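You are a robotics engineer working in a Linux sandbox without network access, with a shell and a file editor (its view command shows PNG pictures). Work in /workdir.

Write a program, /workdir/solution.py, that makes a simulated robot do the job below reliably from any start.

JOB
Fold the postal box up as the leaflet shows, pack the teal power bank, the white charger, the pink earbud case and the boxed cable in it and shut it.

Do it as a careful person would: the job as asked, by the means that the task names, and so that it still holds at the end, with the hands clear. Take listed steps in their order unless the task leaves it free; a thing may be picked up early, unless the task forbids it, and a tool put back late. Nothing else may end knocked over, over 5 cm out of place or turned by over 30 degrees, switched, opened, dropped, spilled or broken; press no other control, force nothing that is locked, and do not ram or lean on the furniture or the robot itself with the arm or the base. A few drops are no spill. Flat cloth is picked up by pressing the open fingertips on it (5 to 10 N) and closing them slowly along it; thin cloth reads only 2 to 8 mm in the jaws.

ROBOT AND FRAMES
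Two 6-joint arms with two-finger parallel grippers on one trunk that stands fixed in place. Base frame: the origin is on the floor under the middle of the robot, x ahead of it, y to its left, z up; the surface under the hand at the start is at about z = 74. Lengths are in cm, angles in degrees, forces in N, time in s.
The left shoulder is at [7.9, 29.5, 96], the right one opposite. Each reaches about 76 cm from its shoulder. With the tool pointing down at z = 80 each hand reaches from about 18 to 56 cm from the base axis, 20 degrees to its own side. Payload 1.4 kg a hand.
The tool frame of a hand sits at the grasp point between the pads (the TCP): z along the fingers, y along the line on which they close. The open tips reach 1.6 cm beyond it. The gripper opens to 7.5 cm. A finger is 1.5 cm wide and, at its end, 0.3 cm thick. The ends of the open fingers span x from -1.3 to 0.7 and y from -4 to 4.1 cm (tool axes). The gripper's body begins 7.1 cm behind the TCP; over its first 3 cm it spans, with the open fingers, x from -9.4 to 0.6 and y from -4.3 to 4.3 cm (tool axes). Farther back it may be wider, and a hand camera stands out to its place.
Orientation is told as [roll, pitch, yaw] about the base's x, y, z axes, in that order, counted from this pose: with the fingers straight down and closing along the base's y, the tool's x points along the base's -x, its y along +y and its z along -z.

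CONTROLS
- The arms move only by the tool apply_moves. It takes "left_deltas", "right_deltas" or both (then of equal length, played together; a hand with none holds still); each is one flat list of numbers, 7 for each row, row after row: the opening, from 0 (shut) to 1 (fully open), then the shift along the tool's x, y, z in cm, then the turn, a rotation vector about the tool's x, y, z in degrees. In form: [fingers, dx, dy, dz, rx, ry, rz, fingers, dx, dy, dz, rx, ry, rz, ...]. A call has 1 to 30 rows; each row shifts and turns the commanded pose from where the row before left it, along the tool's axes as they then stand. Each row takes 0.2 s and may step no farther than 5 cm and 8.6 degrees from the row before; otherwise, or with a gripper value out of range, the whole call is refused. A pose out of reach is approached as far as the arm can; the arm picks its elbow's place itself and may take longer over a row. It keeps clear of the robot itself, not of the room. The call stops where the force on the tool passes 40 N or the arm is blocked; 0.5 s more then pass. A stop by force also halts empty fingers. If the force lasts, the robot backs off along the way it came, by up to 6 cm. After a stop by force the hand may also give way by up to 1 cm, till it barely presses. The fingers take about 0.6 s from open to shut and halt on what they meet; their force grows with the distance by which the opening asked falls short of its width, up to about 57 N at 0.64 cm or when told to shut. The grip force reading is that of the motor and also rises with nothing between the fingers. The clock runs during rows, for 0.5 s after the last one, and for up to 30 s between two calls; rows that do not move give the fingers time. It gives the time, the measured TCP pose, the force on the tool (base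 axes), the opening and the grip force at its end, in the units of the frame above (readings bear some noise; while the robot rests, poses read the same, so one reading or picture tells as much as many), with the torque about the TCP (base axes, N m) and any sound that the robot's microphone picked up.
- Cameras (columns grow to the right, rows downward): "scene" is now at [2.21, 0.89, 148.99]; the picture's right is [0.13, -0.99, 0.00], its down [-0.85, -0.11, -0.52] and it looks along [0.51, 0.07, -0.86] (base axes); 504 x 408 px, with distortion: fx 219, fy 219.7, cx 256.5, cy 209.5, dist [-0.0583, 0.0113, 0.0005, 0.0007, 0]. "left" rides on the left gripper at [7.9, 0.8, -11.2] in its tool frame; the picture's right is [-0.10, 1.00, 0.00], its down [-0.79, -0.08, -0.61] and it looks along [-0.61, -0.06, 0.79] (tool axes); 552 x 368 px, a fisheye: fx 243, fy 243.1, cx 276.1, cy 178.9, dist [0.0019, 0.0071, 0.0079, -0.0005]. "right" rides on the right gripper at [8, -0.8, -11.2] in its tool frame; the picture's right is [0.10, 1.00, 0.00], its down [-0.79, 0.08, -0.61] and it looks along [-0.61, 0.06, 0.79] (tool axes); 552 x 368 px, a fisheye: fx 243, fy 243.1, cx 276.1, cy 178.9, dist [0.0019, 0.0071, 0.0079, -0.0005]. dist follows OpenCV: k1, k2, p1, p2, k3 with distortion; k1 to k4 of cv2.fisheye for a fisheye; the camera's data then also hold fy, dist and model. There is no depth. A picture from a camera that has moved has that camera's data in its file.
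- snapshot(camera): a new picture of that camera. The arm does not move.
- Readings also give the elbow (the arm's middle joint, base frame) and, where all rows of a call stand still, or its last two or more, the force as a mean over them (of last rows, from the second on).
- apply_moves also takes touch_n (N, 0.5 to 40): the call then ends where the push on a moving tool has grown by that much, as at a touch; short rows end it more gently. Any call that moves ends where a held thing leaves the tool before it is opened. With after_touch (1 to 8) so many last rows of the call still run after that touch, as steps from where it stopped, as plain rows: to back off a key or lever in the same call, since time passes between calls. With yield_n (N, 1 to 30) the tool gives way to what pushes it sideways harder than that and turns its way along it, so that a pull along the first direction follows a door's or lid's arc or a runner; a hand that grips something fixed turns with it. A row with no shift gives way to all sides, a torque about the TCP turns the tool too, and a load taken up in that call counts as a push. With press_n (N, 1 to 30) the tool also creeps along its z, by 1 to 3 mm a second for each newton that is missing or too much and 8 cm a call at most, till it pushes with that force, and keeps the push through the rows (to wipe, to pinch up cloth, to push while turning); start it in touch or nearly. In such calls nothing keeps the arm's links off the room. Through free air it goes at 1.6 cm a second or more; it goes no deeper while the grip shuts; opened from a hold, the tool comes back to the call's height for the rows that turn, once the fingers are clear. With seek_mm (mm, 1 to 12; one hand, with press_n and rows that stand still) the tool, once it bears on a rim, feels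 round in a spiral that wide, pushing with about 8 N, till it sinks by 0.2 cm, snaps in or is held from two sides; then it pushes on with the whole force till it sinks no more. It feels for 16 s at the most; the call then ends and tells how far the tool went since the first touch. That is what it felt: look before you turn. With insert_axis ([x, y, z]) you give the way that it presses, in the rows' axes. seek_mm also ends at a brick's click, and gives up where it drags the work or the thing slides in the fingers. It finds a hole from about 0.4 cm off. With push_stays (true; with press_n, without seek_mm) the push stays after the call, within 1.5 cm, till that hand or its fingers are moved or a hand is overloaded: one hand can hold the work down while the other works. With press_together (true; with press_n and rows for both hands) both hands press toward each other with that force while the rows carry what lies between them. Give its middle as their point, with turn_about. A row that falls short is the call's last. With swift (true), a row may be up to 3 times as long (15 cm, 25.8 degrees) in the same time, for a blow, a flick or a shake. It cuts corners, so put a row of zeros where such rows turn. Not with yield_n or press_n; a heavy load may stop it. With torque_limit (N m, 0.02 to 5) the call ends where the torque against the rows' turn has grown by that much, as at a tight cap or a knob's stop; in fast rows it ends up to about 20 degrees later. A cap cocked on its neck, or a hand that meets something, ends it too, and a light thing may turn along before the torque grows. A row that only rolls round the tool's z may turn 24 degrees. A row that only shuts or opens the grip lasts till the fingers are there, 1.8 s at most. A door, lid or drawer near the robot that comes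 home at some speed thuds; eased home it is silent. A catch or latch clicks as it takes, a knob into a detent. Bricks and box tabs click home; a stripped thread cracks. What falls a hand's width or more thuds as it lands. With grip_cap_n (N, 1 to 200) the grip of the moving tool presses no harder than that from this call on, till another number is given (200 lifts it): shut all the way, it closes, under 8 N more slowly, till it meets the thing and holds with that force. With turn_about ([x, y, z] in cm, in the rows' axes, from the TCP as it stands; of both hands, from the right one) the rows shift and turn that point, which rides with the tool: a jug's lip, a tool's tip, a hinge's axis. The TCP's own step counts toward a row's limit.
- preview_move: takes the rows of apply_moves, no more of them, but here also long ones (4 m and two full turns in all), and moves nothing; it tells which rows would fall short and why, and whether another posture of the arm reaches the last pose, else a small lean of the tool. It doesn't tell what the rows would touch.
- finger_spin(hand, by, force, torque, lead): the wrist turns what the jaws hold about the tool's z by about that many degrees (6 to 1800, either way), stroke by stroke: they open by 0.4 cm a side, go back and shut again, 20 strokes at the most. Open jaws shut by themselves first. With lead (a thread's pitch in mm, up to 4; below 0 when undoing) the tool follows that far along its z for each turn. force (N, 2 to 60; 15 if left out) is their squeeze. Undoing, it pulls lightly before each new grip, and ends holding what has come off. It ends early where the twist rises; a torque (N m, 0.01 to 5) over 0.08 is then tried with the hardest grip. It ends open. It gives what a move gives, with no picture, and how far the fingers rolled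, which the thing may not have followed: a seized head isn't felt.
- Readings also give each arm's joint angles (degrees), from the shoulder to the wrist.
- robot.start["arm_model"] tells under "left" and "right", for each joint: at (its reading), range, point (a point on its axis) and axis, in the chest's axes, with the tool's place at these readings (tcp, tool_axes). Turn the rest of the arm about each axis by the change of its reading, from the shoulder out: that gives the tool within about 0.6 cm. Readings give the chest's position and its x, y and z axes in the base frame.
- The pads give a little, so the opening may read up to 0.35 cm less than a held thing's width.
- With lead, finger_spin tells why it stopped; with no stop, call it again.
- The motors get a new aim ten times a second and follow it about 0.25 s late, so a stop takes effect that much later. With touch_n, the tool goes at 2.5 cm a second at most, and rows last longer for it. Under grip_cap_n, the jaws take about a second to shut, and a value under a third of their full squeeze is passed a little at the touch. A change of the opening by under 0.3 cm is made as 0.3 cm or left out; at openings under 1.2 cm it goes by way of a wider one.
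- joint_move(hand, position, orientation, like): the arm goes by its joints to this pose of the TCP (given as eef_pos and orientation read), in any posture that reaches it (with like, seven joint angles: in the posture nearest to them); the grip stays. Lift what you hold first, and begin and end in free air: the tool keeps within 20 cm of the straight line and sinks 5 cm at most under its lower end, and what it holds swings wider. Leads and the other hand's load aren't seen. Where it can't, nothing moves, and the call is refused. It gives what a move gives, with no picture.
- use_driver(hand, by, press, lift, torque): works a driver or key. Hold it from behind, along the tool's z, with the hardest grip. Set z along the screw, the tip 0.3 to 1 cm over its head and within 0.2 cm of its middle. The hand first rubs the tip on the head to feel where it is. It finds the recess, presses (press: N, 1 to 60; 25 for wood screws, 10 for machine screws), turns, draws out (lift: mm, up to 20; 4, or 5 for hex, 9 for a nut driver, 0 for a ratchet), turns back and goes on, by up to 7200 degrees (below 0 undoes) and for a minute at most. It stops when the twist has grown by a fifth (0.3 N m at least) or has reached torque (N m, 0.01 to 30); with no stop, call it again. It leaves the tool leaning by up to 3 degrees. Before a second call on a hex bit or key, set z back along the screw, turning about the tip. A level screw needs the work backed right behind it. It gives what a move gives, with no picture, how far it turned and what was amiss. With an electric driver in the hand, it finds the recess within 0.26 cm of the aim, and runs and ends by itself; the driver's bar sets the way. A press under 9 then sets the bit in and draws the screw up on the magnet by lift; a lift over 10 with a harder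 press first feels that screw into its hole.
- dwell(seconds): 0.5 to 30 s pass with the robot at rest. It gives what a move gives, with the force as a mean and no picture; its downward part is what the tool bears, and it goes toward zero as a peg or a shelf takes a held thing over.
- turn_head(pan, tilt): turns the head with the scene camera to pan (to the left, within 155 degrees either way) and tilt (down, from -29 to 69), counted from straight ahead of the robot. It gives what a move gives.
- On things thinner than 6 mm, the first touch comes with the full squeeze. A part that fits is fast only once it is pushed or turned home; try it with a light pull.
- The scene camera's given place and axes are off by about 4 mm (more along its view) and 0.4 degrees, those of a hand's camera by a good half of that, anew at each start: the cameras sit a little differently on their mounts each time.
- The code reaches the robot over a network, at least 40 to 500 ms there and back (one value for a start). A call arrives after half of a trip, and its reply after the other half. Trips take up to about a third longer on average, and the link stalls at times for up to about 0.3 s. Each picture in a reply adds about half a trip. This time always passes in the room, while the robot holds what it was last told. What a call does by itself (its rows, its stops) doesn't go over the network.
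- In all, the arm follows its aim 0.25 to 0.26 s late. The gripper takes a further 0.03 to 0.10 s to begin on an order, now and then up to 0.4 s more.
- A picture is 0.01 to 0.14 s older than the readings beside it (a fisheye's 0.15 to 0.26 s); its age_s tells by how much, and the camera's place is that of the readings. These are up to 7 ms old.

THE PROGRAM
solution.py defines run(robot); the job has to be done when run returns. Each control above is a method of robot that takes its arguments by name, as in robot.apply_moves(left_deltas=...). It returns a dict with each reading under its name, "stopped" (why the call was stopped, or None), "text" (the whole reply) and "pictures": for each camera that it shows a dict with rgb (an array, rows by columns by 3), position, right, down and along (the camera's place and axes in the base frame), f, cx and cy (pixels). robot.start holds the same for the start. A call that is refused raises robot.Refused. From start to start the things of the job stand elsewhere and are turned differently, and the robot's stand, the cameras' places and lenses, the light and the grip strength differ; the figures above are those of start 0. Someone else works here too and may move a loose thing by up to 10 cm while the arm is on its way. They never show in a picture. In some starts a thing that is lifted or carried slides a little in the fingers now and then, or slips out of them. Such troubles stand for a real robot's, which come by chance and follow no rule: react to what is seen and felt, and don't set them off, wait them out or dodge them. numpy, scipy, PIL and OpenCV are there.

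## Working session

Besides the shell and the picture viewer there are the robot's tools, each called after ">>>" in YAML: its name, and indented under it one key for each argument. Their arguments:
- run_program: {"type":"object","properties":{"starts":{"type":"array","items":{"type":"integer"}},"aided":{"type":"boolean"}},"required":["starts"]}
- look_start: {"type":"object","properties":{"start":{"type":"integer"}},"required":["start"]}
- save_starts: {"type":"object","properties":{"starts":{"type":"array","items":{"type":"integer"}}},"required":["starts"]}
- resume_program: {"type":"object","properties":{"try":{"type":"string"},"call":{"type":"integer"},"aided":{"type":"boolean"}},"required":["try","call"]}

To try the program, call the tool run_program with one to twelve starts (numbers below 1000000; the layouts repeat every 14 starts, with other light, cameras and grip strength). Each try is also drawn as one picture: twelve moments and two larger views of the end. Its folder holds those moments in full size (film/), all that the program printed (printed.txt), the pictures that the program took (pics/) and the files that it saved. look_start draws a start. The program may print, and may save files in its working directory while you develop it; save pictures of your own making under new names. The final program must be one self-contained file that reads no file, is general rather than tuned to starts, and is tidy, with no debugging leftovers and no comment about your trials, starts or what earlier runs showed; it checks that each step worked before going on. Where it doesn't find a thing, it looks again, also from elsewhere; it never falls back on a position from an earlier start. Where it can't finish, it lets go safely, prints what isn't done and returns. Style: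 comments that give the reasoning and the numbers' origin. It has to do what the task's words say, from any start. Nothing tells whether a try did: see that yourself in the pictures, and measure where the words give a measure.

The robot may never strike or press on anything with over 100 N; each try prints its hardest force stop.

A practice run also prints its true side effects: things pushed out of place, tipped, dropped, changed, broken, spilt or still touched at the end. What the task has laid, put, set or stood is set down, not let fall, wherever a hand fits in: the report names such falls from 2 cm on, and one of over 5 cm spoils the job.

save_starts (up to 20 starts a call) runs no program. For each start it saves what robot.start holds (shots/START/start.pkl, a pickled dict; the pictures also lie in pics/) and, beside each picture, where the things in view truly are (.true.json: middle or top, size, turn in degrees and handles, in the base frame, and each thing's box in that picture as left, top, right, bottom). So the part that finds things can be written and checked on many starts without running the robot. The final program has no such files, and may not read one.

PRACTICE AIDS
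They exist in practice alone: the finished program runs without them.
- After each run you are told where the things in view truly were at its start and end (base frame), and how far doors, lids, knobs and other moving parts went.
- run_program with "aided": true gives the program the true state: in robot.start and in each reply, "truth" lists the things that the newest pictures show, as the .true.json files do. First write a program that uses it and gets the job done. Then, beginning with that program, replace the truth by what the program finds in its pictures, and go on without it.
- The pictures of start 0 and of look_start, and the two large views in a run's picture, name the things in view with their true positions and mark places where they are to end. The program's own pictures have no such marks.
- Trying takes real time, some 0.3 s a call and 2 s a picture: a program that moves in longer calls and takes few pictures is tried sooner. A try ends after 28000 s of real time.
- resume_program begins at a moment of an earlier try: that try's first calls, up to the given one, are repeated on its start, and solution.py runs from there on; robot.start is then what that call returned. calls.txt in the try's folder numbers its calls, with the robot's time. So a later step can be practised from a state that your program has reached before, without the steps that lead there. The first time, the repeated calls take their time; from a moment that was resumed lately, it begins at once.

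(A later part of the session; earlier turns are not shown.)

```bash
cd /workdir; cat src/c_move.py src/d_crease.py
```

```text
# ---------------------------------------------------------------- the arms

class Trouble(Exception):
    """A step that could not be done."""


class Arms:
    """Moves the hands to true poses. The readings come from the motors and are some degrees
    off, so each hand carries a correction that its camera keeps up to date."""

    def __init__(self, robot):
        self.robot, self.reply = robot, dict(robot.start)
        self.aimed = {hand: self.read(hand) for hand in SHOULDER}
        self.opening = {hand: min(self.get(hand, 'gripper_width'), SPAN) for hand in SHOULDER}
        self.skew = {hand: np.zeros(3) for hand in SHOULDER}     # in the arm's upright plane
        self.slip = {hand: np.zeros(3) for hand in SHOULDER}
        self.mounts, self.lessons = ({hand: [] for hand in SHOULDER} for _ in range(2))
        self.tints = {camera: [] for camera in ('scene', *SHOULDER)}
        self.clicks, self.adrift = 0, set()

    def get(self, hand, reading):
        return np.array(self.reply[f'{hand}_{reading}'], float)

    def read(self, hand):
        angles = self.get(hand, 'orientation')
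        return self.get(hand, 'eef_pos'), Rotation.from_euler('xyz', angles, degrees=True).as_matrix() @ DOWN

    @staticmethod
    def plane(hand, p, R):
        w = wrist(hand, p, R)
        return turn(Z * np.degrees(np.arctan2(w[1], w[0])))

    def true(self, hand, pose=None):
        p, R = pose or self.read(hand)
        return p + self.slip[hand], turn(self.plane(hand, p, R) @ self.skew[hand]) @ R

    def goal(self, hand):
        """The true pose that the hand was last sent to."""
        return self.true(hand, self.aimed[hand])

    def asked(self, hand, p, R):
        """What the motors must read for the hand to be truly at a pose."""
        return p - self.slip[hand], turn(-self.plane(hand, p, R) @ self.skew[hand]) @ R

    def ease(self, hand, p, R, *_):
        return ease(hand, *self.asked(hand, p, R))

    def room(self, hand, p, R, *_):
        """Like `ease`, with each cm from the robot's other parts counting as 4 degrees."""
        other, pose = ('left' if hand == 'right' else 'right'), self.asked(hand, p, R)
        return min(ease(hand, *pose), 4 * gap(balls(hand, *pose), balls(other, *self.aimed[other])))

    def tip(self, hand):
        p, R = self.true(hand)
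        return p + TIP * R[:, 2]

    def limbs(self, hand):
        """Points along an arm, from its shoulder to its fingers."""
        points = joints(hand, *self.read(hand))[2][0]
        return [*np.linspace(points[1], points[2], 5), *np.linspace(points[2], points[3], 5), *balls(hand, *self.read(hand))]

    def view(self, camera):
        self.reply.update(self.robot.dwell(seconds=0.5))    # the picture is older than its pose
        picture = self.robot.snapshot(camera=camera)['pictures'][camera]
        limbs = [point for hand in SHOULDER if hand != camera for point in self.limbs(hand)]
        if camera == 'scene':
            return View(picture, self.tints[camera], limbs)
        tool, mounts = self.read(camera), self.mounts[camera]
        view = View(picture, self.tints[camera], limbs, tool, self.get(camera, 'gripper_width'),
                    self.plane(camera, *tool) @ self.skew[camera], self.slip[camera])
        mount = view.find_mount() if view.opening > SPAN - 0.2 else None
        if mount is not None:
            mounts.append(mount)
        if mounts:
            view.mount = np.median(mounts, axis=0)
        return view

    def learn(self, hand, view):
        self.skew[hand], self.slip[hand] = self.plane(hand, *view.tool).T @ view.skew, view.slip.copy()
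        self.lessons[hand].append((self.skew[hand], self.slip[hand]))

    def recall(self, hand):
        """Go back to the hand's usual correction, so that errors don't pile up from look to look."""
        if self.lessons[hand]:
            self.skew[hand], self.slip[hand] = np.median(self.lessons[hand], axis=0)

    def move(self, paths, step=4.5, angle=8.3, still=0, holding=False, **options):
        """Play lists of (position, axes, opening) waypoints, one list a hand. Gives None,
        or why the move ended early. Unless the hand is `holding` something, the robot's
        notice that a thing has left the jaws is no reason to end: flaps do that."""
        rows, legs_of_rows = {hand: [] for hand in paths}, []
        for k in range(max(map(len, paths.values()))):
            legs, count = {}, 1
            for hand, path in paths.items():
                p, R, opening = path[min(k, len(path) - 1)]
                # the gripper ignores or rounds up changes under 0.3 cm
                if opening is not None and (abs(opening - self.opening[hand]) > 0.305 or opening == 0):
                    self.opening[hand] = float(np.clip(opening, 0, SPAN))
                p, R = self.asked(hand, p, R)
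                # stretched right out, the elbow could flip over
                p = p - max(0., 0.3 - joints(hand, p, R)[1]) * unit(wrist(hand, p, R))
                legs[hand] = p - self.aimed[hand][0], turn_of(self.aimed[hand][1].T @ R)
                count = max(count, int(np.ceil(np.linalg.norm(legs[hand][0]) / step - 1e-6)),
                            int(np.ceil(np.linalg.norm(legs[hand][1]) / angle - 1e-6)))
            legs_of_rows += [k] * count
            for hand, (shift, spin) in legs.items():
                for _ in range(count):
                    p, R = self.aimed[hand]
                    rows[hand].append([self.opening[hand] / SPAN, *(R.T @ shift / count), *(spin / count)])
                    self.aimed[hand] = p + shift / count, R @ turn(spin / count)
        for hand in paths:
            rows[hand] += [[self.opening[hand] / SPAN, 0, 0, 0, 0, 0, 0]] * still
        for first in range(0, len(rows[hand]), 30):
            deltas = {hand + '_deltas': [float(x) for row in rows[hand][first:first + 30] for x in row] for hand in rows}
            self.reply.update(self.robot.apply_moves(**deltas, **options))
            self.clicks += sum(line.count('click') for line in self.reply['text'].split('\n') if 'heard' in line)
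            short = [line for line in self.reply['text'].split('\n') if 'out of reach' in line]
            why = self.reply['stopped'] or (short[0] if short else None)
            if why:
                # the robot now counts its rows from where the hands have got to
                for hand in paths:
                    self.aimed[hand] = self.read(hand)
                self.adrift.update(paths)
                if 'left the tool' in why and not holding:
                    row = re.search(r'row (\d+)', why)
                    k = legs_of_rows[min(first + int(row[1]) - 1, len(legs_of_rows) - 1) if row else -1]
                    return self.move({hand: path[min(k, len(path) - 1):] for hand, path in paths.items()},
                                     step, angle, still, True, **options)
                stopnote(why)  #D
                return why
        return None

    def settle(self, hand, p, R, opening, lag=0., **options):
        """Go to a pose in free air, asking for as much more as the soft joints fall short by.
        Gives that extra, which also suits poses near by."""
        for _ in range(3):
            stopped = self.move({hand: [(p + lag, R, opening)]}, step=1.5, **options)
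            miss = p - self.true(hand)[0]
            if stopped or np.linalg.norm(miss) < 0.2:
                break
            lag = lag + 0.8 * np.clip(miss, -1, 1)
        return lag

    def shift(self, hand, by, opening=None, **options):
        p, R = self.goal(hand)
        return self.move({hand: [(p + by, R, opening)]}, **options)

    def raised(self, hand, p, R, clear):
        """The pose lifted till both fingertips are `clear` cm over the table; where the arm
        can't do that, the hand tilts its wrist toward the shoulder."""
        tip = p + TIP * R[:, 2]
        for tilt in range(0, 61, 4):
            S = turn(-tilt * self.plane(hand, p, R)[:, 1]) @ R
            q = tip - TIP * S[:, 2] + max(0., TABLE + clear + SPAN / 2 * abs(S[2, 1]) - tip[2]) * Z
            if self.ease(hand, q, S) > 7:
                return q, S
        return q + TIP * (S[:, 2] - R[:, 2]), R

    def route(self, hand, p, R, opening, clear):
        """Waypoints to a pose that keep the fingertips `clear` cm over the table on the way."""
        ends = [self.raised(hand, *pose, clear) for pose in (self.goal(hand), (p, R))]
        rolls = [joints(hand, *pose)[0][5] for pose in ends]
        if abs(rolls[0] - rolls[1]) > 100:
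            # the shortest turn might run into the last joint's stop
            middle = (ends[0][0] + ends[1][0]) / 2
            spin = np.mean(rolls) * (-1 if hand == 'right' else 1)
            ends.insert(1, self.raised(hand, middle, self.plane(hand, middle, DOWN) @ turn(Z * spin) @ DOWN, clear))
        path = [(*ends[0], None)]
        for (p0, R0), (p1, R1) in zip(ends, ends[1:]):
            path += [(*self.raised(hand, (p0 + p1) / 2, R0 @ turn(turn_of(R0.T @ R1) / 2), clear), opening), (p1, R1, opening)]
        return path + [(p, R, opening)]

    def travel(self, hand, p, R, opening, clear=9., **options):
        # After a stop under load the robot's aim differs from the reading by up to 1 cm.
        # A joint move, in free air, names the aim outright.
        if hand in self.adrift and (not self.move({hand: [(*self.raised(hand, *self.goal(hand), clear), None)]})
                                    or self.get(hand, 'joint angles')[3] < 14):
            self.adrift.discard(hand)
            position, axes = self.aimed[hand] = self.read(hand)
            like = self.get(hand, 'joint angles')
            like[3] = max(like[3], 40)      # with the elbow bent the usual way
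            try:
                self.reply.update(self.robot.joint_move(
                    hand=hand, position=position.tolist(), like=like.tolist(),
                    orientation=Rotation.from_matrix(axes @ DOWN).as_euler('xyz', degrees=True).tolist()))
            except self.robot.Refused:
                pass
        return self.move({hand: self.route(hand, p, R, opening, clear)}, **options)


# ---------------------------------------------------------------- creasing
# Card springs back by about half, so a flap that has to stand upright is first folded nearly
# flat. One hand does that: its inner finger holds the card down behind the crease, its outer
# finger takes the flap's edge, and the hand rolls inward while the jaws close.

NOTCH = 0.31            # the smallest change of the opening that the gripper makes


def springs_back_to(peak):
    """Where a crease comes to rest after a bend to `peak` degrees (measured on this card)."""
    return max(0., 0.64 * (peak - 17))


def straddle(out, side, roll, lean=0.):
    """Tool axes with the jaws across a crease whose flap points along `out`: rolled inward
    about the crease by `roll`, leaning along it by `lean`; `side` picks the outer finger."""
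    y = side * out
    return turn(np.cross(out, Z) * roll) @ turn(out * lean) @ np.c_[np.cross(Z, y), y, -Z]


def corner(radius, angle, inset, roll):
    """A point of the flap's outer face from the inner fingertip: along the jaws, and up the fingers."""
    x = radius * cos(angle) + CARD / 2 * sin(angle) + inset
    z = radius * sin(angle) - CARD / 2 * (1 + cos(angle))
    return x * cos(roll) + z * sin(roll), z * cos(roll) - x * sin(roll)


class Foothold:
    """A hand whose inner fingertip is pressed on one spot of the card and stays there, while
    the hand rolls, spins and closes about it."""

    def __init__(self, arms, hand, blank, spot, out, side, opening, roll=0., lean=0.):
        self.arms, self.hand, self.blank, self.side = arms, hand, blank, side
        self.spot, self.out, self.opening, self.roll, self.lean = np.array([*spot[:2], CARD]), out, opening, roll, lean
        self.depth, self.push, self.borne = 0., 0., 1.      # borne: the inner finger's share of the push

    def pose(self, lift=0., push=0.):
        R = self.blank.axes() @ straddle(self.out, self.side, self.roll, self.lean)
        # a rolled finger stands on its back edge, 0.3 cm behind the pad
        heel = self.blank.world(self.spot - 0.28 * self.out + lift * Z)
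        p = heel - R @ [0, -self.side * (self.opening / 2 + 0.28), TIP] + 0.75 * abs(sin(self.lean)) * Z
        load = heel + R[:, 1] * self.side * self.opening * (1 - self.borne)
        return (*pushing(self.hand, p, R, load, -Z * push), self.opening)

    def felt(self):
        return self.arms.get(self.hand, 'ft_force')[2]

    def bear(self, push):
        """Go to the present pose, pushing down with `push`. Gives the squeeze."""
        # the arm yields upward by 1 cm for about 45 N
        self.depth += np.clip((self.push - self.felt()) / 45, -0.3, 0.3) if self.push else 0.
        self.push = push
        stopped = self.arms.move({self.hand: [self.pose(-self.depth, push)]})
        note(self)  #D
        if stopped:
            raise Trouble('the hand was stopped')
        return self.squeeze()

    def squeeze(self):
        """The outer pad's force. The jaws give 1 cm for 62 N, and on a rolled hand half of
        what the inner finger bears along them helps to close them."""
        give = self.arms.get(self.hand, 'gripper_width') - self.arms.opening[self.hand]
        grip = self.arms.get(self.hand, 'grip_force')
        return (grip if grip > 1 else min(62 * give, 0.)) + self.felt() * sin(max(self.roll, 0)) / 2

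    def land(self, push, over):
        self.arms.travel(self.hand, *self.arms.raised(self.hand, *self.pose()[:2], over), self.opening, over)
        self.arms.move({self.hand: [self.pose(1.)]}, step=1.5)
        self.arms.move({self.hand: [self.pose(), self.pose(0, 0.7 * push)]}, step=0.3)
        self.push = push
        for _ in range(7):
            if abs(self.felt() - push) < 3:
                break
            self.bear(push)
        NOTE[1:] = [f'z{self.depth:.1f}']  #D

    def level(self):
        """Roll till both fingertips bear, as the torque about the TCP tells."""
        stride, last = 1.2, 0
        for _ in range(7):
            push, twist = (self.blank.axes().T @ self.arms.get(self.hand, k) for k in ('ft_force', 'ft_torque'))
            share = 0.5 - (100 * twist @ np.cross(self.out, Z) - TIP * push @ self.out) / (max(push[2], 5) * self.opening)
            if 0.25 < share < 0.8:
                break
            way = 1 if share < 0.5 else -1
            stride /= 2 if way == -last or 0.1 < share < 0.9 else 1
            self.roll, last = self.roll + way * stride, way
            self.depth += np.radians(way * stride) * self.opening / 2
            self.bear(self.push)
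            NOTE[-1] = f'({self.roll:.1f})'  #D

    def most_roll(self):
        """How far the wrist can roll here, with some degrees to spare."""
        now, best = self.roll, 20
        for self.roll in range(22, 58, 2):
            if min(self.arms.ease(self.hand, *self.pose(0.3, push)) for push in (0, 24)) < 7:
                break
            best = self.roll
        self.roll = now
        return best

    def rise(self, over):
        self.arms.move({self.hand: [self.pose(0.3), (*self.arms.raised(self.hand, *self.pose()[:2], over), None)]}, step=2.5)

    def leave(self, path, over):
        """Let go by way of `path`, open the jaws, and roll back while rising."""
        self.roll = min(self.roll, self.most_roll() - 6)
        # the jaws answer sooner than the arm: opened under load they would dig into the table
        path = path + [self.pose(0.2 - self.depth)]
        self.opening = SPAN
        path += [self.pose(0.3 + sin(max(self.roll, 0)) / 2)]
        self.roll = min(self.roll, 5.)
        self.arms.move({self.hand: path + [(*self.arms.raised(self.hand, *self.pose()[:2], over), SPAN)]}, step=2.5)


def lift_flap(foot, length, angle, inset):
    """Raise a flap by its edge, to about upright at best. Gives its angle and the inset.

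    Up to about 40 degrees from the pad the edge sticks to it, so it is carried by rolling;
    beyond that it slides up the pad as the jaws close, with next to no grip force."""
    most, reach = foot.most_roll(), corner(length, angle, 0, 0)[0]
    # A closing step that makes the inner finger skid shakes the edge down a little. While the
    # edge is at the very tip, the stroke must get by on one hard squeeze.
    low = length * sin(angle) < 0.7
    foot.bear(7)
    foot.opening = min(foot.opening - NOTCH, reach + inset - 0.05)
    foot.bear(7)
    squeeze = foot.bear(17 if low else 24)
    for _ in range(4 if angle < 36 else 0):
        if squeeze > (9 if low else 3.5):
            break
        foot.opening -= NOTCH
        squeeze = foot.bear(foot.push)
    if angle < 36:
        inset = foot.arms.get(foot.hand, 'gripper_width') - reach
    on_pad, foot.borne, angles = corner(length, angle, inset, foot.roll)[1], 1., np.arange(0., 100.)
    slack = 0.
    while angle < (84 if foot.roll < 20 else 78) and foot.opening > 3:
        # far rolled, friction in the jaws hides the squeeze: go by how the span has shrunk
        closing = squeeze < (7 if low else 4.5) if foot.roll < 20 or low else slack > 0.12
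        if closing and low or foot.roll >= most:
            break
        if closing:
            foot.opening -= NOTCH
            foot.roll = min(most, foot.roll + (2.5 if angle - foot.roll < 45 and foot.roll > 1 else 0))
        else:
            foot.roll = min(most, foot.roll + (6 if squeeze > 10 else 3.5))
        squeeze, width = foot.bear(24), foot.arms.get(foot.hand, 'gripper_width')
        if closing and squeeze < 4.5 and angle - foot.roll > 33:
            angle = max(angle, angles[corner(length, angles, inset, foot.roll)[0] > width].max(initial=0))
            on_pad = corner(length, angle, inset, foot.roll)[1]
        else:
            height = on_pad * cos(foot.roll) + width * sin(foot.roll) + 0.2
            angle = max(angle, np.degrees(np.arcsin(min(height / length, 0.997))))
            if closing or foot.roll < 20:
                inset = min(inset, (width - corner(length, angle, 0, foot.roll)[0]) / cos(foot.roll))
        slack = width - corner(length, angle, inset, foot.roll)[0]
        NOTE[-1] += f'~{angle:.0f};'  #D
    return angle, inset


def fold_over(foot, length, angle, inset, peak):
    """Push a raised flap over: first the outer pad bears on its edge, then the fingertip on its
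    face, at about 0.6 of its length. Gives the angle reached and the way back."""
    most, back = min(foot.most_roll(), 42), []
    for aim in np.arange(angle + 1, peak + 1):
        x, z = corner(0.62 * length, max(aim, 115), inset, 0)
        roll = min(most, np.degrees(np.arctan2(z, x)), max(foot.roll, aim - 68), foot.roll + 8)
        if aim - roll < 90:
            width = corner(length, aim, inset, roll)[0]
        elif aim > 160:
            width = np.hypot(x, z)
        else:
            width = (inset * sin(aim) + CARD / 2 * (1 + cos(aim))) / sin(aim - roll)
        if aim - roll > 90 and corner(length, aim, inset, roll)[0] < 0.6:
            break       # the edge would meet the inner finger
        if width < foot.opening - NOTCH or abs(roll - foot.roll) > 6 and aim > 120 or aim + 1 > peak:
            foot.roll, foot.opening = roll, width if width < foot.opening - NOTCH else foot.opening
            foot.borne = np.interp(aim, [110, 175], [1, 0.5])
            if foot.bear(22) > 22:
                break
            angle = aim
            back.insert(0, (aim, foot.pose(-foot.depth, 10), foot.roll))
            NOTE[-1] += f'~{angle:.0f};'  #D
    back = [step for step in back if step[0] > 110][1::2]
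    if back:
        foot.roll, foot.opening = back[-1][2], back[-1][1][2]
    return angle, [step[1] for step in back]


# The side walls: the point of the crease where the hand works, and which finger is the outer
# one. Their creases go no further than about 138 degrees.
SIDES = {'near side': ((-9.15, -4), 1), 'far side': ((9.15, -4), -1)}
WALL, SIDE_PEAK = 4.85, 142

# Flaps that are pinched by their faces: where the fingertips go, the way the fingers point at
# no lean, and the flap's length. Then the grips to choose from: whether the fingers' widening
# side faces away from the crease (1) or toward it (-1), and their lean toward the crease.
PINCHES = {'tuck': ((0, -31.7), (1, 0), 4.1, [(wide, lean) for wide in (1, -1) for lean in range(50, 131, 20)])}
for _end, _s in (('near', -1), ('far', 1)):
    for _which, _v in (('front', 1), ('back', -1)):
        PINCHES[f'{_end} {_which} ear'] = ((_s * 12.05, _v * 12.6), (-_s, 0), 5.9,
                                           [(1, -20), (1, -10), (1, 0), (1, 10), (-1, 0), (-1, 10), (-1, 20)])
    PINCHES[_end + ' wing'] = ((_s * 11.8, -26.6), (0, 1), 3.96, [(1, 10), (1, 18), (1, 26)])

# the angles that the locked front wall gives to itself and its neighbours
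LOCKED = {'front wall': 90., 'wall top': 80., 'inner wall': 100., 'near side': 90., 'far side': 90., 'near front ear': 90., 'far front ear': 90.}
# those to which it springs back if it isn't locked: rolled, half rolled, or pressed flat
UNLOCKED = [{'front wall': front, 'wall top': top, 'inner wall': inner, 'near side': 81., 'far side': 79.}
            for front, top, inner in ((44., 48., 60.), (44., 30., 10.), (10., 65., 100.))]
# those at which the lid is held while a wing is twisted
TAUT = {'back wall': 48., 'lid': 4.}
# those of the shut lid, and those to which it springs back if its tuck flap doesn't hold it
SHUT = {'back wall': 88., 'lid': 92., 'tuck': 86.}
SPRUNG = [{'back wall': 52., 'lid': 52., 'tuck': 52.}, {'back wall': 50., 'lid': 22., 'tuck': 52.}]

# Where along the front wall the left hand takes the box, its pitch, and its fingertips' height.
# The second way leaves room for the right hand at the far back ear, the third for packed things.
MIDDLE, ASIDE, SHALLOW = (0, 18, 2), (-4, 30, 2), (0, 18, 3)

HOVER = 5.3             # fingertips this high over their grip pass over the things and the walls
SQUEEZE = 28            # N; holds the power bank tenfold and doesn't crush the cable's carton
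```

```bash
cd /workdir; cat src/k_job.py
```

```text
# ---------------------------------------------------------------- the job

class Job:
    def __init__(self, robot):
        self.arms, self.blank, self.edge, self.tray = Arms(robot), None, None, None
        # while the left hand has the box: how it took it, its pose in the box's frame, and where it has put the box
        self.taken, self.grip, self.held = None, None, None
        self.states = [{}]      # those in which the creases may be found if the step in hand is broken off
        self.shapes = {}        # of the things, as they were last seen to lie
        self.robot = robot  #D

    # ------------------------------------------------------------ looking

    def survey(self):
        """With the hands out of the way, find the blank, the table's edge and the tray. The scene
        camera, good to 0.4 degrees and 0.6 cm, then tells the right hand how far off it reads."""
        self.park('left', 'right')
        view = self.arms.view('scene')
        guess = self.blank or Blank(43, -13, 0)     # the middle of the arms' reach; the search covers the table
        fit = best_fit(view, guess, {**self.doubts(8), 'place': 6, 'yaw': 12, 'skew': 0, 'slip': 0}, self.states)
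        seen('scene', fit.view, fit, fit.guess, {})  #D
        if fit.share < 0.5:
            raise Trouble('the box is not to be seen')
        self.blank, self.tray = fit.blank, tray_outline(view)
        self.edge = self.edge or table_edge(view, self.blank)
        self.hover('far side', inward=8)
        self.look('right', {'place': 0.6, 'yaw': 0.5, 'skew': 1.5 if self.arms.lessons['right'] else 4})

    def doubts(self, creases=2):
        """How far the blank may have changed unseen since the last look."""
        bent = self.blank.bent if self.blank else {}
        doubt = {name: creases for name in bent if bent[name] > 12}
        if 'back wall' in doubt:
            doubt.update({'back wall': creases + 3, 'lid': creases + 1})    # these sag and swing
        return {**doubt, 'place': 0.8, 'yaw': 2, 'tilt': 2} if self.held else doubt

    def look(self, hand, doubt=None, states=({},)):
        """Place the blank afresh, as a hand's own camera sees it."""
        self.arms.recall(hand)
        at, doubt = self.held or self.blank, {**self.doubts(), **(doubt or {})}
        fit = best_fit(self.arms.view(hand), Blank(at.x, at.y, at.yaw, self.blank.bent, at.tilt), doubt, states)
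        seen(hand, fit.view, fit, fit.guess, doubt)  #D
        if fit.share < 0.5:
            raise Trouble('the box does not look as it should')
        self.blank = fit.blank
        self.arms.learn(hand, fit.view)
        return fit.view

    def align(self, doubt=None, states=({},)):
        """Correct the left hand's pose by the blank as the right hand has placed it."""
        self.look('left', {'place': 0, 'yaw': 0, 'slip': 1, 'skew': 2 if self.arms.lessons['left'] else 4, **(doubt or {})}, states)

    def hover(self, name, inward, ahead=0.):
        """Bring the right hand over the card inside of a side wall."""
        out, (crease, side) = np.array([*PANELS[name][2], 0.]), SIDES[name]
        R = self.blank.axes() @ straddle(out, side, 0)
        spot = self.blank.world(np.array([*crease, 2]) - out * inward + ahead * Y)
        self.arms.travel('right', *self.arms.raised('right', spot, R, self.clearance()), SPAN, self.clearance())

    def inspect(self, name, doubt=3):
        """Measure a side wall's angle. The edge of a low wall moves along the line of sight, so
        that gets a second look, from where its front ear's tip shows between the fingers."""
        self.hover(name, 6)
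        self.look('right', {name: doubt})
        if doubt > 7 and self.blank.bent[name] < 58:
            self.hover(name, -2.5, 4)
            self.look('right', {name: 11})

    def clearance(self):
        """The height over the table at which fingertips pass over all of the card."""
        return max(7., self.blank.rims()[0][:, 2].max() - TABLE + 2) if self.blank else 7.

    def park(self, *hands):
        """Put hands aside, where they hide nothing and the lid can't meet them."""
        for hand in hands:
            self.arms.travel(hand, np.array([24., 1.4 * SHOULDER[hand][1], 96.]), DOWN, SPAN, self.clearance())

    def spot(self, x, y, yaw):
        """The place nearest to a wanted one where the box's floor is on the table and the
        card keeps 2 cm from the tray."""
        blank = Blank(max(x, self.edge + 7), y, yaw, self.blank.bent)
        while distance.cdist(blank.rims()[0][:, :2], self.tray).min() < 2:
            blank = Blank(blank.x, blank.y - 0.5, yaw, blank.bent)
        return blank.x, blank.y

    # ------------------------------------------------------------ the side walls

    def stroke(self, name, hand='right'):
        """Bend one flap further, with one hand."""
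        out, (crease, side), length, peak = np.array([*PANELS[name][2], 0.]), SIDES[name], WALL, SIDE_PEAK
        angle = start = max(self.blank.bent[name], 0.)
        height, reach = length * sin(start), corner(length, start, 0, 0)[0]
        # close to the crease the span from the inner finger to the edge hardly changes
        inset = 1.0 if height < 0.7 else min(7.0 - reach, length + 0.9)
        opening = min(SPAN, inset + reach + 0.6 + start / 60)
        roll = -np.degrees(CARD / opening) if start < 50 else 2.
        foot = Foothold(self.arms, hand, self.blank, [*crease, 0] - out * inset, out, side, opening, roll)
        foot.borne, back = 0.5 if start < 50 else 1., []
        NOTE[:] = [f'{name} from {start:.1f} d{inset:.1f}']; DEV['flap'] = name  #D
        try:
            foot.land(17, height + 1.5)
            if start < 25:
                foot.level()
            if start < 50:
                angle, inset = lift_flap(foot, length, start, inset)
            if angle - foot.roll > 44 and foot.roll < 20:
                angle, back = fold_over(foot, length, angle, inset, peak)
        except Trouble:
            pass        # the next look tells what came of it
        foot.leave(back, length + 1)
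        self.blank.bent[name] = max(start, springs_back_to(angle))
        log(*NOTE, f'peak {angle:.0f}')  #D

    def drag(self, x, y, hand='right'):
        """Slide the blank: the fingertips hold on card better than card does on the table."""
        by = np.array([x - self.blank.x, y - self.blank.y, 0])
        foot = Foothold(self.arms, hand, self.blank, (-2, -4), X, -1, 3.)
        foot.borne = 0.5
        NOTE[:] = ['drag']; DEV['flap'] = 'floor'  #D
        foot.land(10, 7)
        foot.blank = self.blank = Blank(x, y, self.blank.yaw, self.blank.bent)
        p, R, opening = foot.pose(-foot.depth, 10)
        self.arms.move({hand: [(p + unit(by), R, opening)]}, step=1.5)
        # the soft arm trails by some 2 cm
        self.arms.shift(hand, 1.3 * (foot.pose()[0] - self.arms.true(hand)[0]) * [1, 1, 0], step=1.)
        self.arms.move({hand: [(p, R, opening)]})
        foot.rise(7)
        log(*NOTE, by.round(1))  #D

    def take_side(self, wall='near side', lean=0., v=-2.):
        """Pinch a raised side wall with the right hand, which leans toward the lid by `lean`.
        Gives the hand's pose as a function of the blank's place and the wall's angle."""
        rest, (crease, side), out = self.blank.bent[wall], SIDES[wall], np.array([*PANELS[wall][2], 0.])

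        def grip(blank, rise=0., opening=0., angle=rest):
            # where the hand can't lean as far as the wall, the jaws bend it upright
            R = blank.axes() @ straddle(out, side, max(angle - 90, -8 if wall == 'far side' else -20), lean * out[0])
            return blank.world([crease[0], v, rise] + 3.6 * (out * cos(angle) + Z * sin(angle))), R, opening

        self.arms.travel('right', *grip(self.blank, 3.5, 3.5), clear=6.5)
        self.arms.move({'right': [grip(self.blank, 0, 3.5)]}, step=1.5)
        self.arms.move({'right': [grip(self.blank)]}, still=3)
        return grip

    def release_side(self, grip):
        self.arms.move({'right': [grip(self.blank, 0, 3.5)]}, still=2)
        self.arms.move({'right': [grip(self.blank, 4.5, 3.5)]}, step=2.5)

    def place(self, x, y, yaw):
        """Move and turn the blank by its near side wall."""
        grip, start = self.take_side(), self.blank
        self.blank = Blank(x, y, yaw, start.bent)
        self.arms.move({'right': [grip(start, 0.3), grip(self.blank, 0.3), grip(self.blank)]}, step=1.5, angle=3)
        self.release_side(grip)

    def hold(self, hand, spot, roll, push=20):
        """Press the card on the table with shut fingers that lean toward the lid by `roll`."""
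        NOTE[:] = ['hold']; DEV['flap'] = 'floor'  #D
        foot = Foothold(self.arms, hand, self.blank, spot, Y, 1, 0., roll)
        foot.land(push, 7)
        return foot

    def crease(self, name):
        """Bend a side wall stroke by stroke. It stays at 82 degrees at best."""
        stage(self, name)  #D
        self.inspect(name)
        x = 39      # within easy reach
        if name == 'near side':
            # the outer finger has to come down either on the table or well clear of it
            flush = self.edge + self.blank.x - self.blank.world([-14, -4, 0])[0]
            x = max(x, flush + 2.4) if flush < 38.5 else flush - 2.8
        for _ in range(18):
            before, place = self.blank.bent[name], self.spot(x, -15, self.blank.yaw)
            if before >= 79:
                return
            if np.hypot(place[0] - self.blank.x, (place[1] - self.blank.y) / 2) > (1.5 if before < 25 and x != 39 else 2.5):
                self.drag(*place)
                self.inspect(name)
            self.stroke(name)
            self.inspect(name, 22)
            brief(f'{self.blank.bent[name]:.0f}/{tell(name)}')  #D
            if min(before, self.blank.bent[name]) > 70:
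                return
        raise Trouble(f'the {name} does not stay bent')

    # ------------------------------------------------------------ small flaps

    def on_flap(self, name, angle, wide, lean, opening=0., back=0., across=0., above=0., others=None, pull=0.):
        """The right hand with its jaws on the faces of a flap that is bent by `angle`. It may be
        drawn `back`, moved `across` toward the crease, or held `above` the flap's inner face."""
        point, along = (np.array([*part, 0.]) for part in PINCHES[name][:2])
        out, blank = np.array([*PANELS[name][2], 0.]), self.blank
        F, t = Blank(blank.x, blank.y, blank.yaw, {**blank.bent, **(others or {}), name: angle}, blank.tilt).frames()[name]
        z, x = cos(lean) * along - sin(lean) * out, -wide * (cos(lean) * out + sin(lean) * along)
        return F @ (point + (CARD / 2 + above) * Z - across * out - (TIP + back) * z - pull * Y) + t, F @ np.c_[x, np.cross(z, x), z], opening

    def twist(self, name, most, steady=None):
        """Pinch a flap and turn it about its crease by `most` degrees, or as far as the wrist goes.
        `steady` names angles to which other creases are taken meanwhile."""
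        def turned(angle, way, opening=0., back=0.):
            # a leaning side wall is drawn upright as the jaws close, which is easier on the wrist
            share = 1 if ear else np.clip((angle - start) / 40, 0, 1)
            others = {n: share * a + (1 - share) * self.blank.bent[n] for n, a in (steady or {}).items()}
            # the lid would buckle at its two hinges if it weren't kept taut
            return self.on_flap(name, angle, *way, opening, back, others=others, pull=0.8 * share * ('wing' in name))

        def range_of(way):
            angles = np.linspace(start, most, 14)
            room = np.minimum.accumulate([self.arms.room('right', *turned(start, way, back=4))]
                                         + [self.arms.room('right', *turned(a, way)) for a in angles])[1:]
            # the more the fingers lean, the later the inner one is caught between a wing and the lid
            return max(zip(angles + np.minimum(room, 12) / 3 + way[1] / 6 * ('wing' in name) - 1000 * (room < 5), angles)) + (way,)

        start, ear = self.blank.bent[name], name.endswith(' ear')
        score, peak, way = max(map(range_of, PINCHES[name][3]))
        log(name, f'{start:.0f} to {peak:.0f}', way, round(score - peak))  #D
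        if DEV.get('dry'): return round(peak), way, round(3 * (score - peak))  #D
        if score < start + 20:
            raise Trouble(f'the {name} is out of reach')
        self.arms.travel('right', *turned(start, way, SPAN, 4), self.clearance())
        self.look('right', {name: 3})
        start, wide = self.blank.bent[name], 4.5 if ear else 5.5
        lag = self.arms.settle('right', *turned(start, way, wide, 3))
        p, R, _ = turned(start, way)
        self.arms.move({'right': [(p + lag, R, wide)]}, step=1.5)
        self.arms.move({'right': [(p + lag, R, 0)]}, still=3)
        log('  closed', self.arms.get('right', 'gripper_width'))  #D
        self.arms.move({'right': [(p + lag, R, 0) for a in np.arange(peak, start, -8)[::-1] for p, R, _ in [turned(a, way)]]}, still=3)
        if DEV.get('peaks'): peek(self); log('  peak', tell(name, PANELS[name][0], 'back wall'), self.arms.get('right', 'ft_force').round(), self.arms.get('right', 'gripper_width'))  #D
        rest = self.blank.bent[name] = max(start, springs_back_to(peak))
        back = [turned(a, way) for a in np.arange(peak, rest + 20, -8)] + [self.on_flap(name, rest, *way)]
        self.arms.move({'right': [(p + lag, R, 0) for p, R, _ in back]})
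        self.arms.shift('right', 0, 4, still=2)
        away = self.arms.raised('right', *self.on_flap(name, rest, *way, back=4, others=steady if ear else None)[:2], 0)
        self.arms.move({'right': [(*away, 4), (*away, SPAN)]}, step=2.5)
        if 'wing' in name:
            # from where the hand is, the wing lines up with the box's side and can't be made out
            self.arms.shift('right', self.blank.axes() @ X * -6 * PANELS[name][2][0], step=2.5)
        self.look('right', {name: 20, **{other: 6 for other in steady or {}}})

    def hem(self, name, gap):
        """Fold a standing flap back on its neighbour. One finger slides along behind that panel
        while the other pushes the flap over; then the jaws close on both, down to `gap`."""
        point, _, length, grips = PINCHES[name]
        radius = (np.array(point) - PANELS[name][1]) @ PANELS[name][2]

        def at(way, beyond, opening, back=0.):
            return self.on_flap(name, 0, *way, opening, back, radius - beyond, opening / 2 - 0.7 * min(1, opening / 2))

        wide = 0.55 * length + 0.7
        steps = [(0.6 * length + 1, wide, 4), (0.6 * length + 1, wide), (-0.3 * length, wide), (-0.6 * length, 0.75 * wide),
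                 (-0.6 * length, gap), (-0.6 * length, SPAN), (-0.6 * length, SPAN, 5)]
        room, way = max((5 * min(9, *(self.arms.room('right', *at(way, *step)) for step in steps)) + 3 * way[0] - abs(way[1]) / 10, way) for way in grips)
        log('hem', name, way, round(room))  #D
        if DEV.get('dry'): return way, round(min(self.arms.room('right', *at(way, *step)) for step in steps))  #D
        self.arms.travel('right', *at(way, *steps[0])[:2], SPAN, self.clearance())
        self.look('right', {name: 4})
        lag = self.arms.settle('right', *at(way, *steps[0]))
        for step in steps[1:]:
            p, R, opening = at(way, *step)
            self.arms.move({'right': [(p + lag, R, opening)]}, step=1.2, still=2 * (step[1] in (gap, SPAN)))
            if DEV.get('peaks'): peek(self); log('  ', np.round(step, 1), tell(name, PANELS[name][0], 'back wall'), self.arms.get('right', 'ft_force').round(), self.arms.get('right', 'gripper_width'))  #D
        self.blank.bent[name] = 88.
        self.look('right', {name: 15})
```

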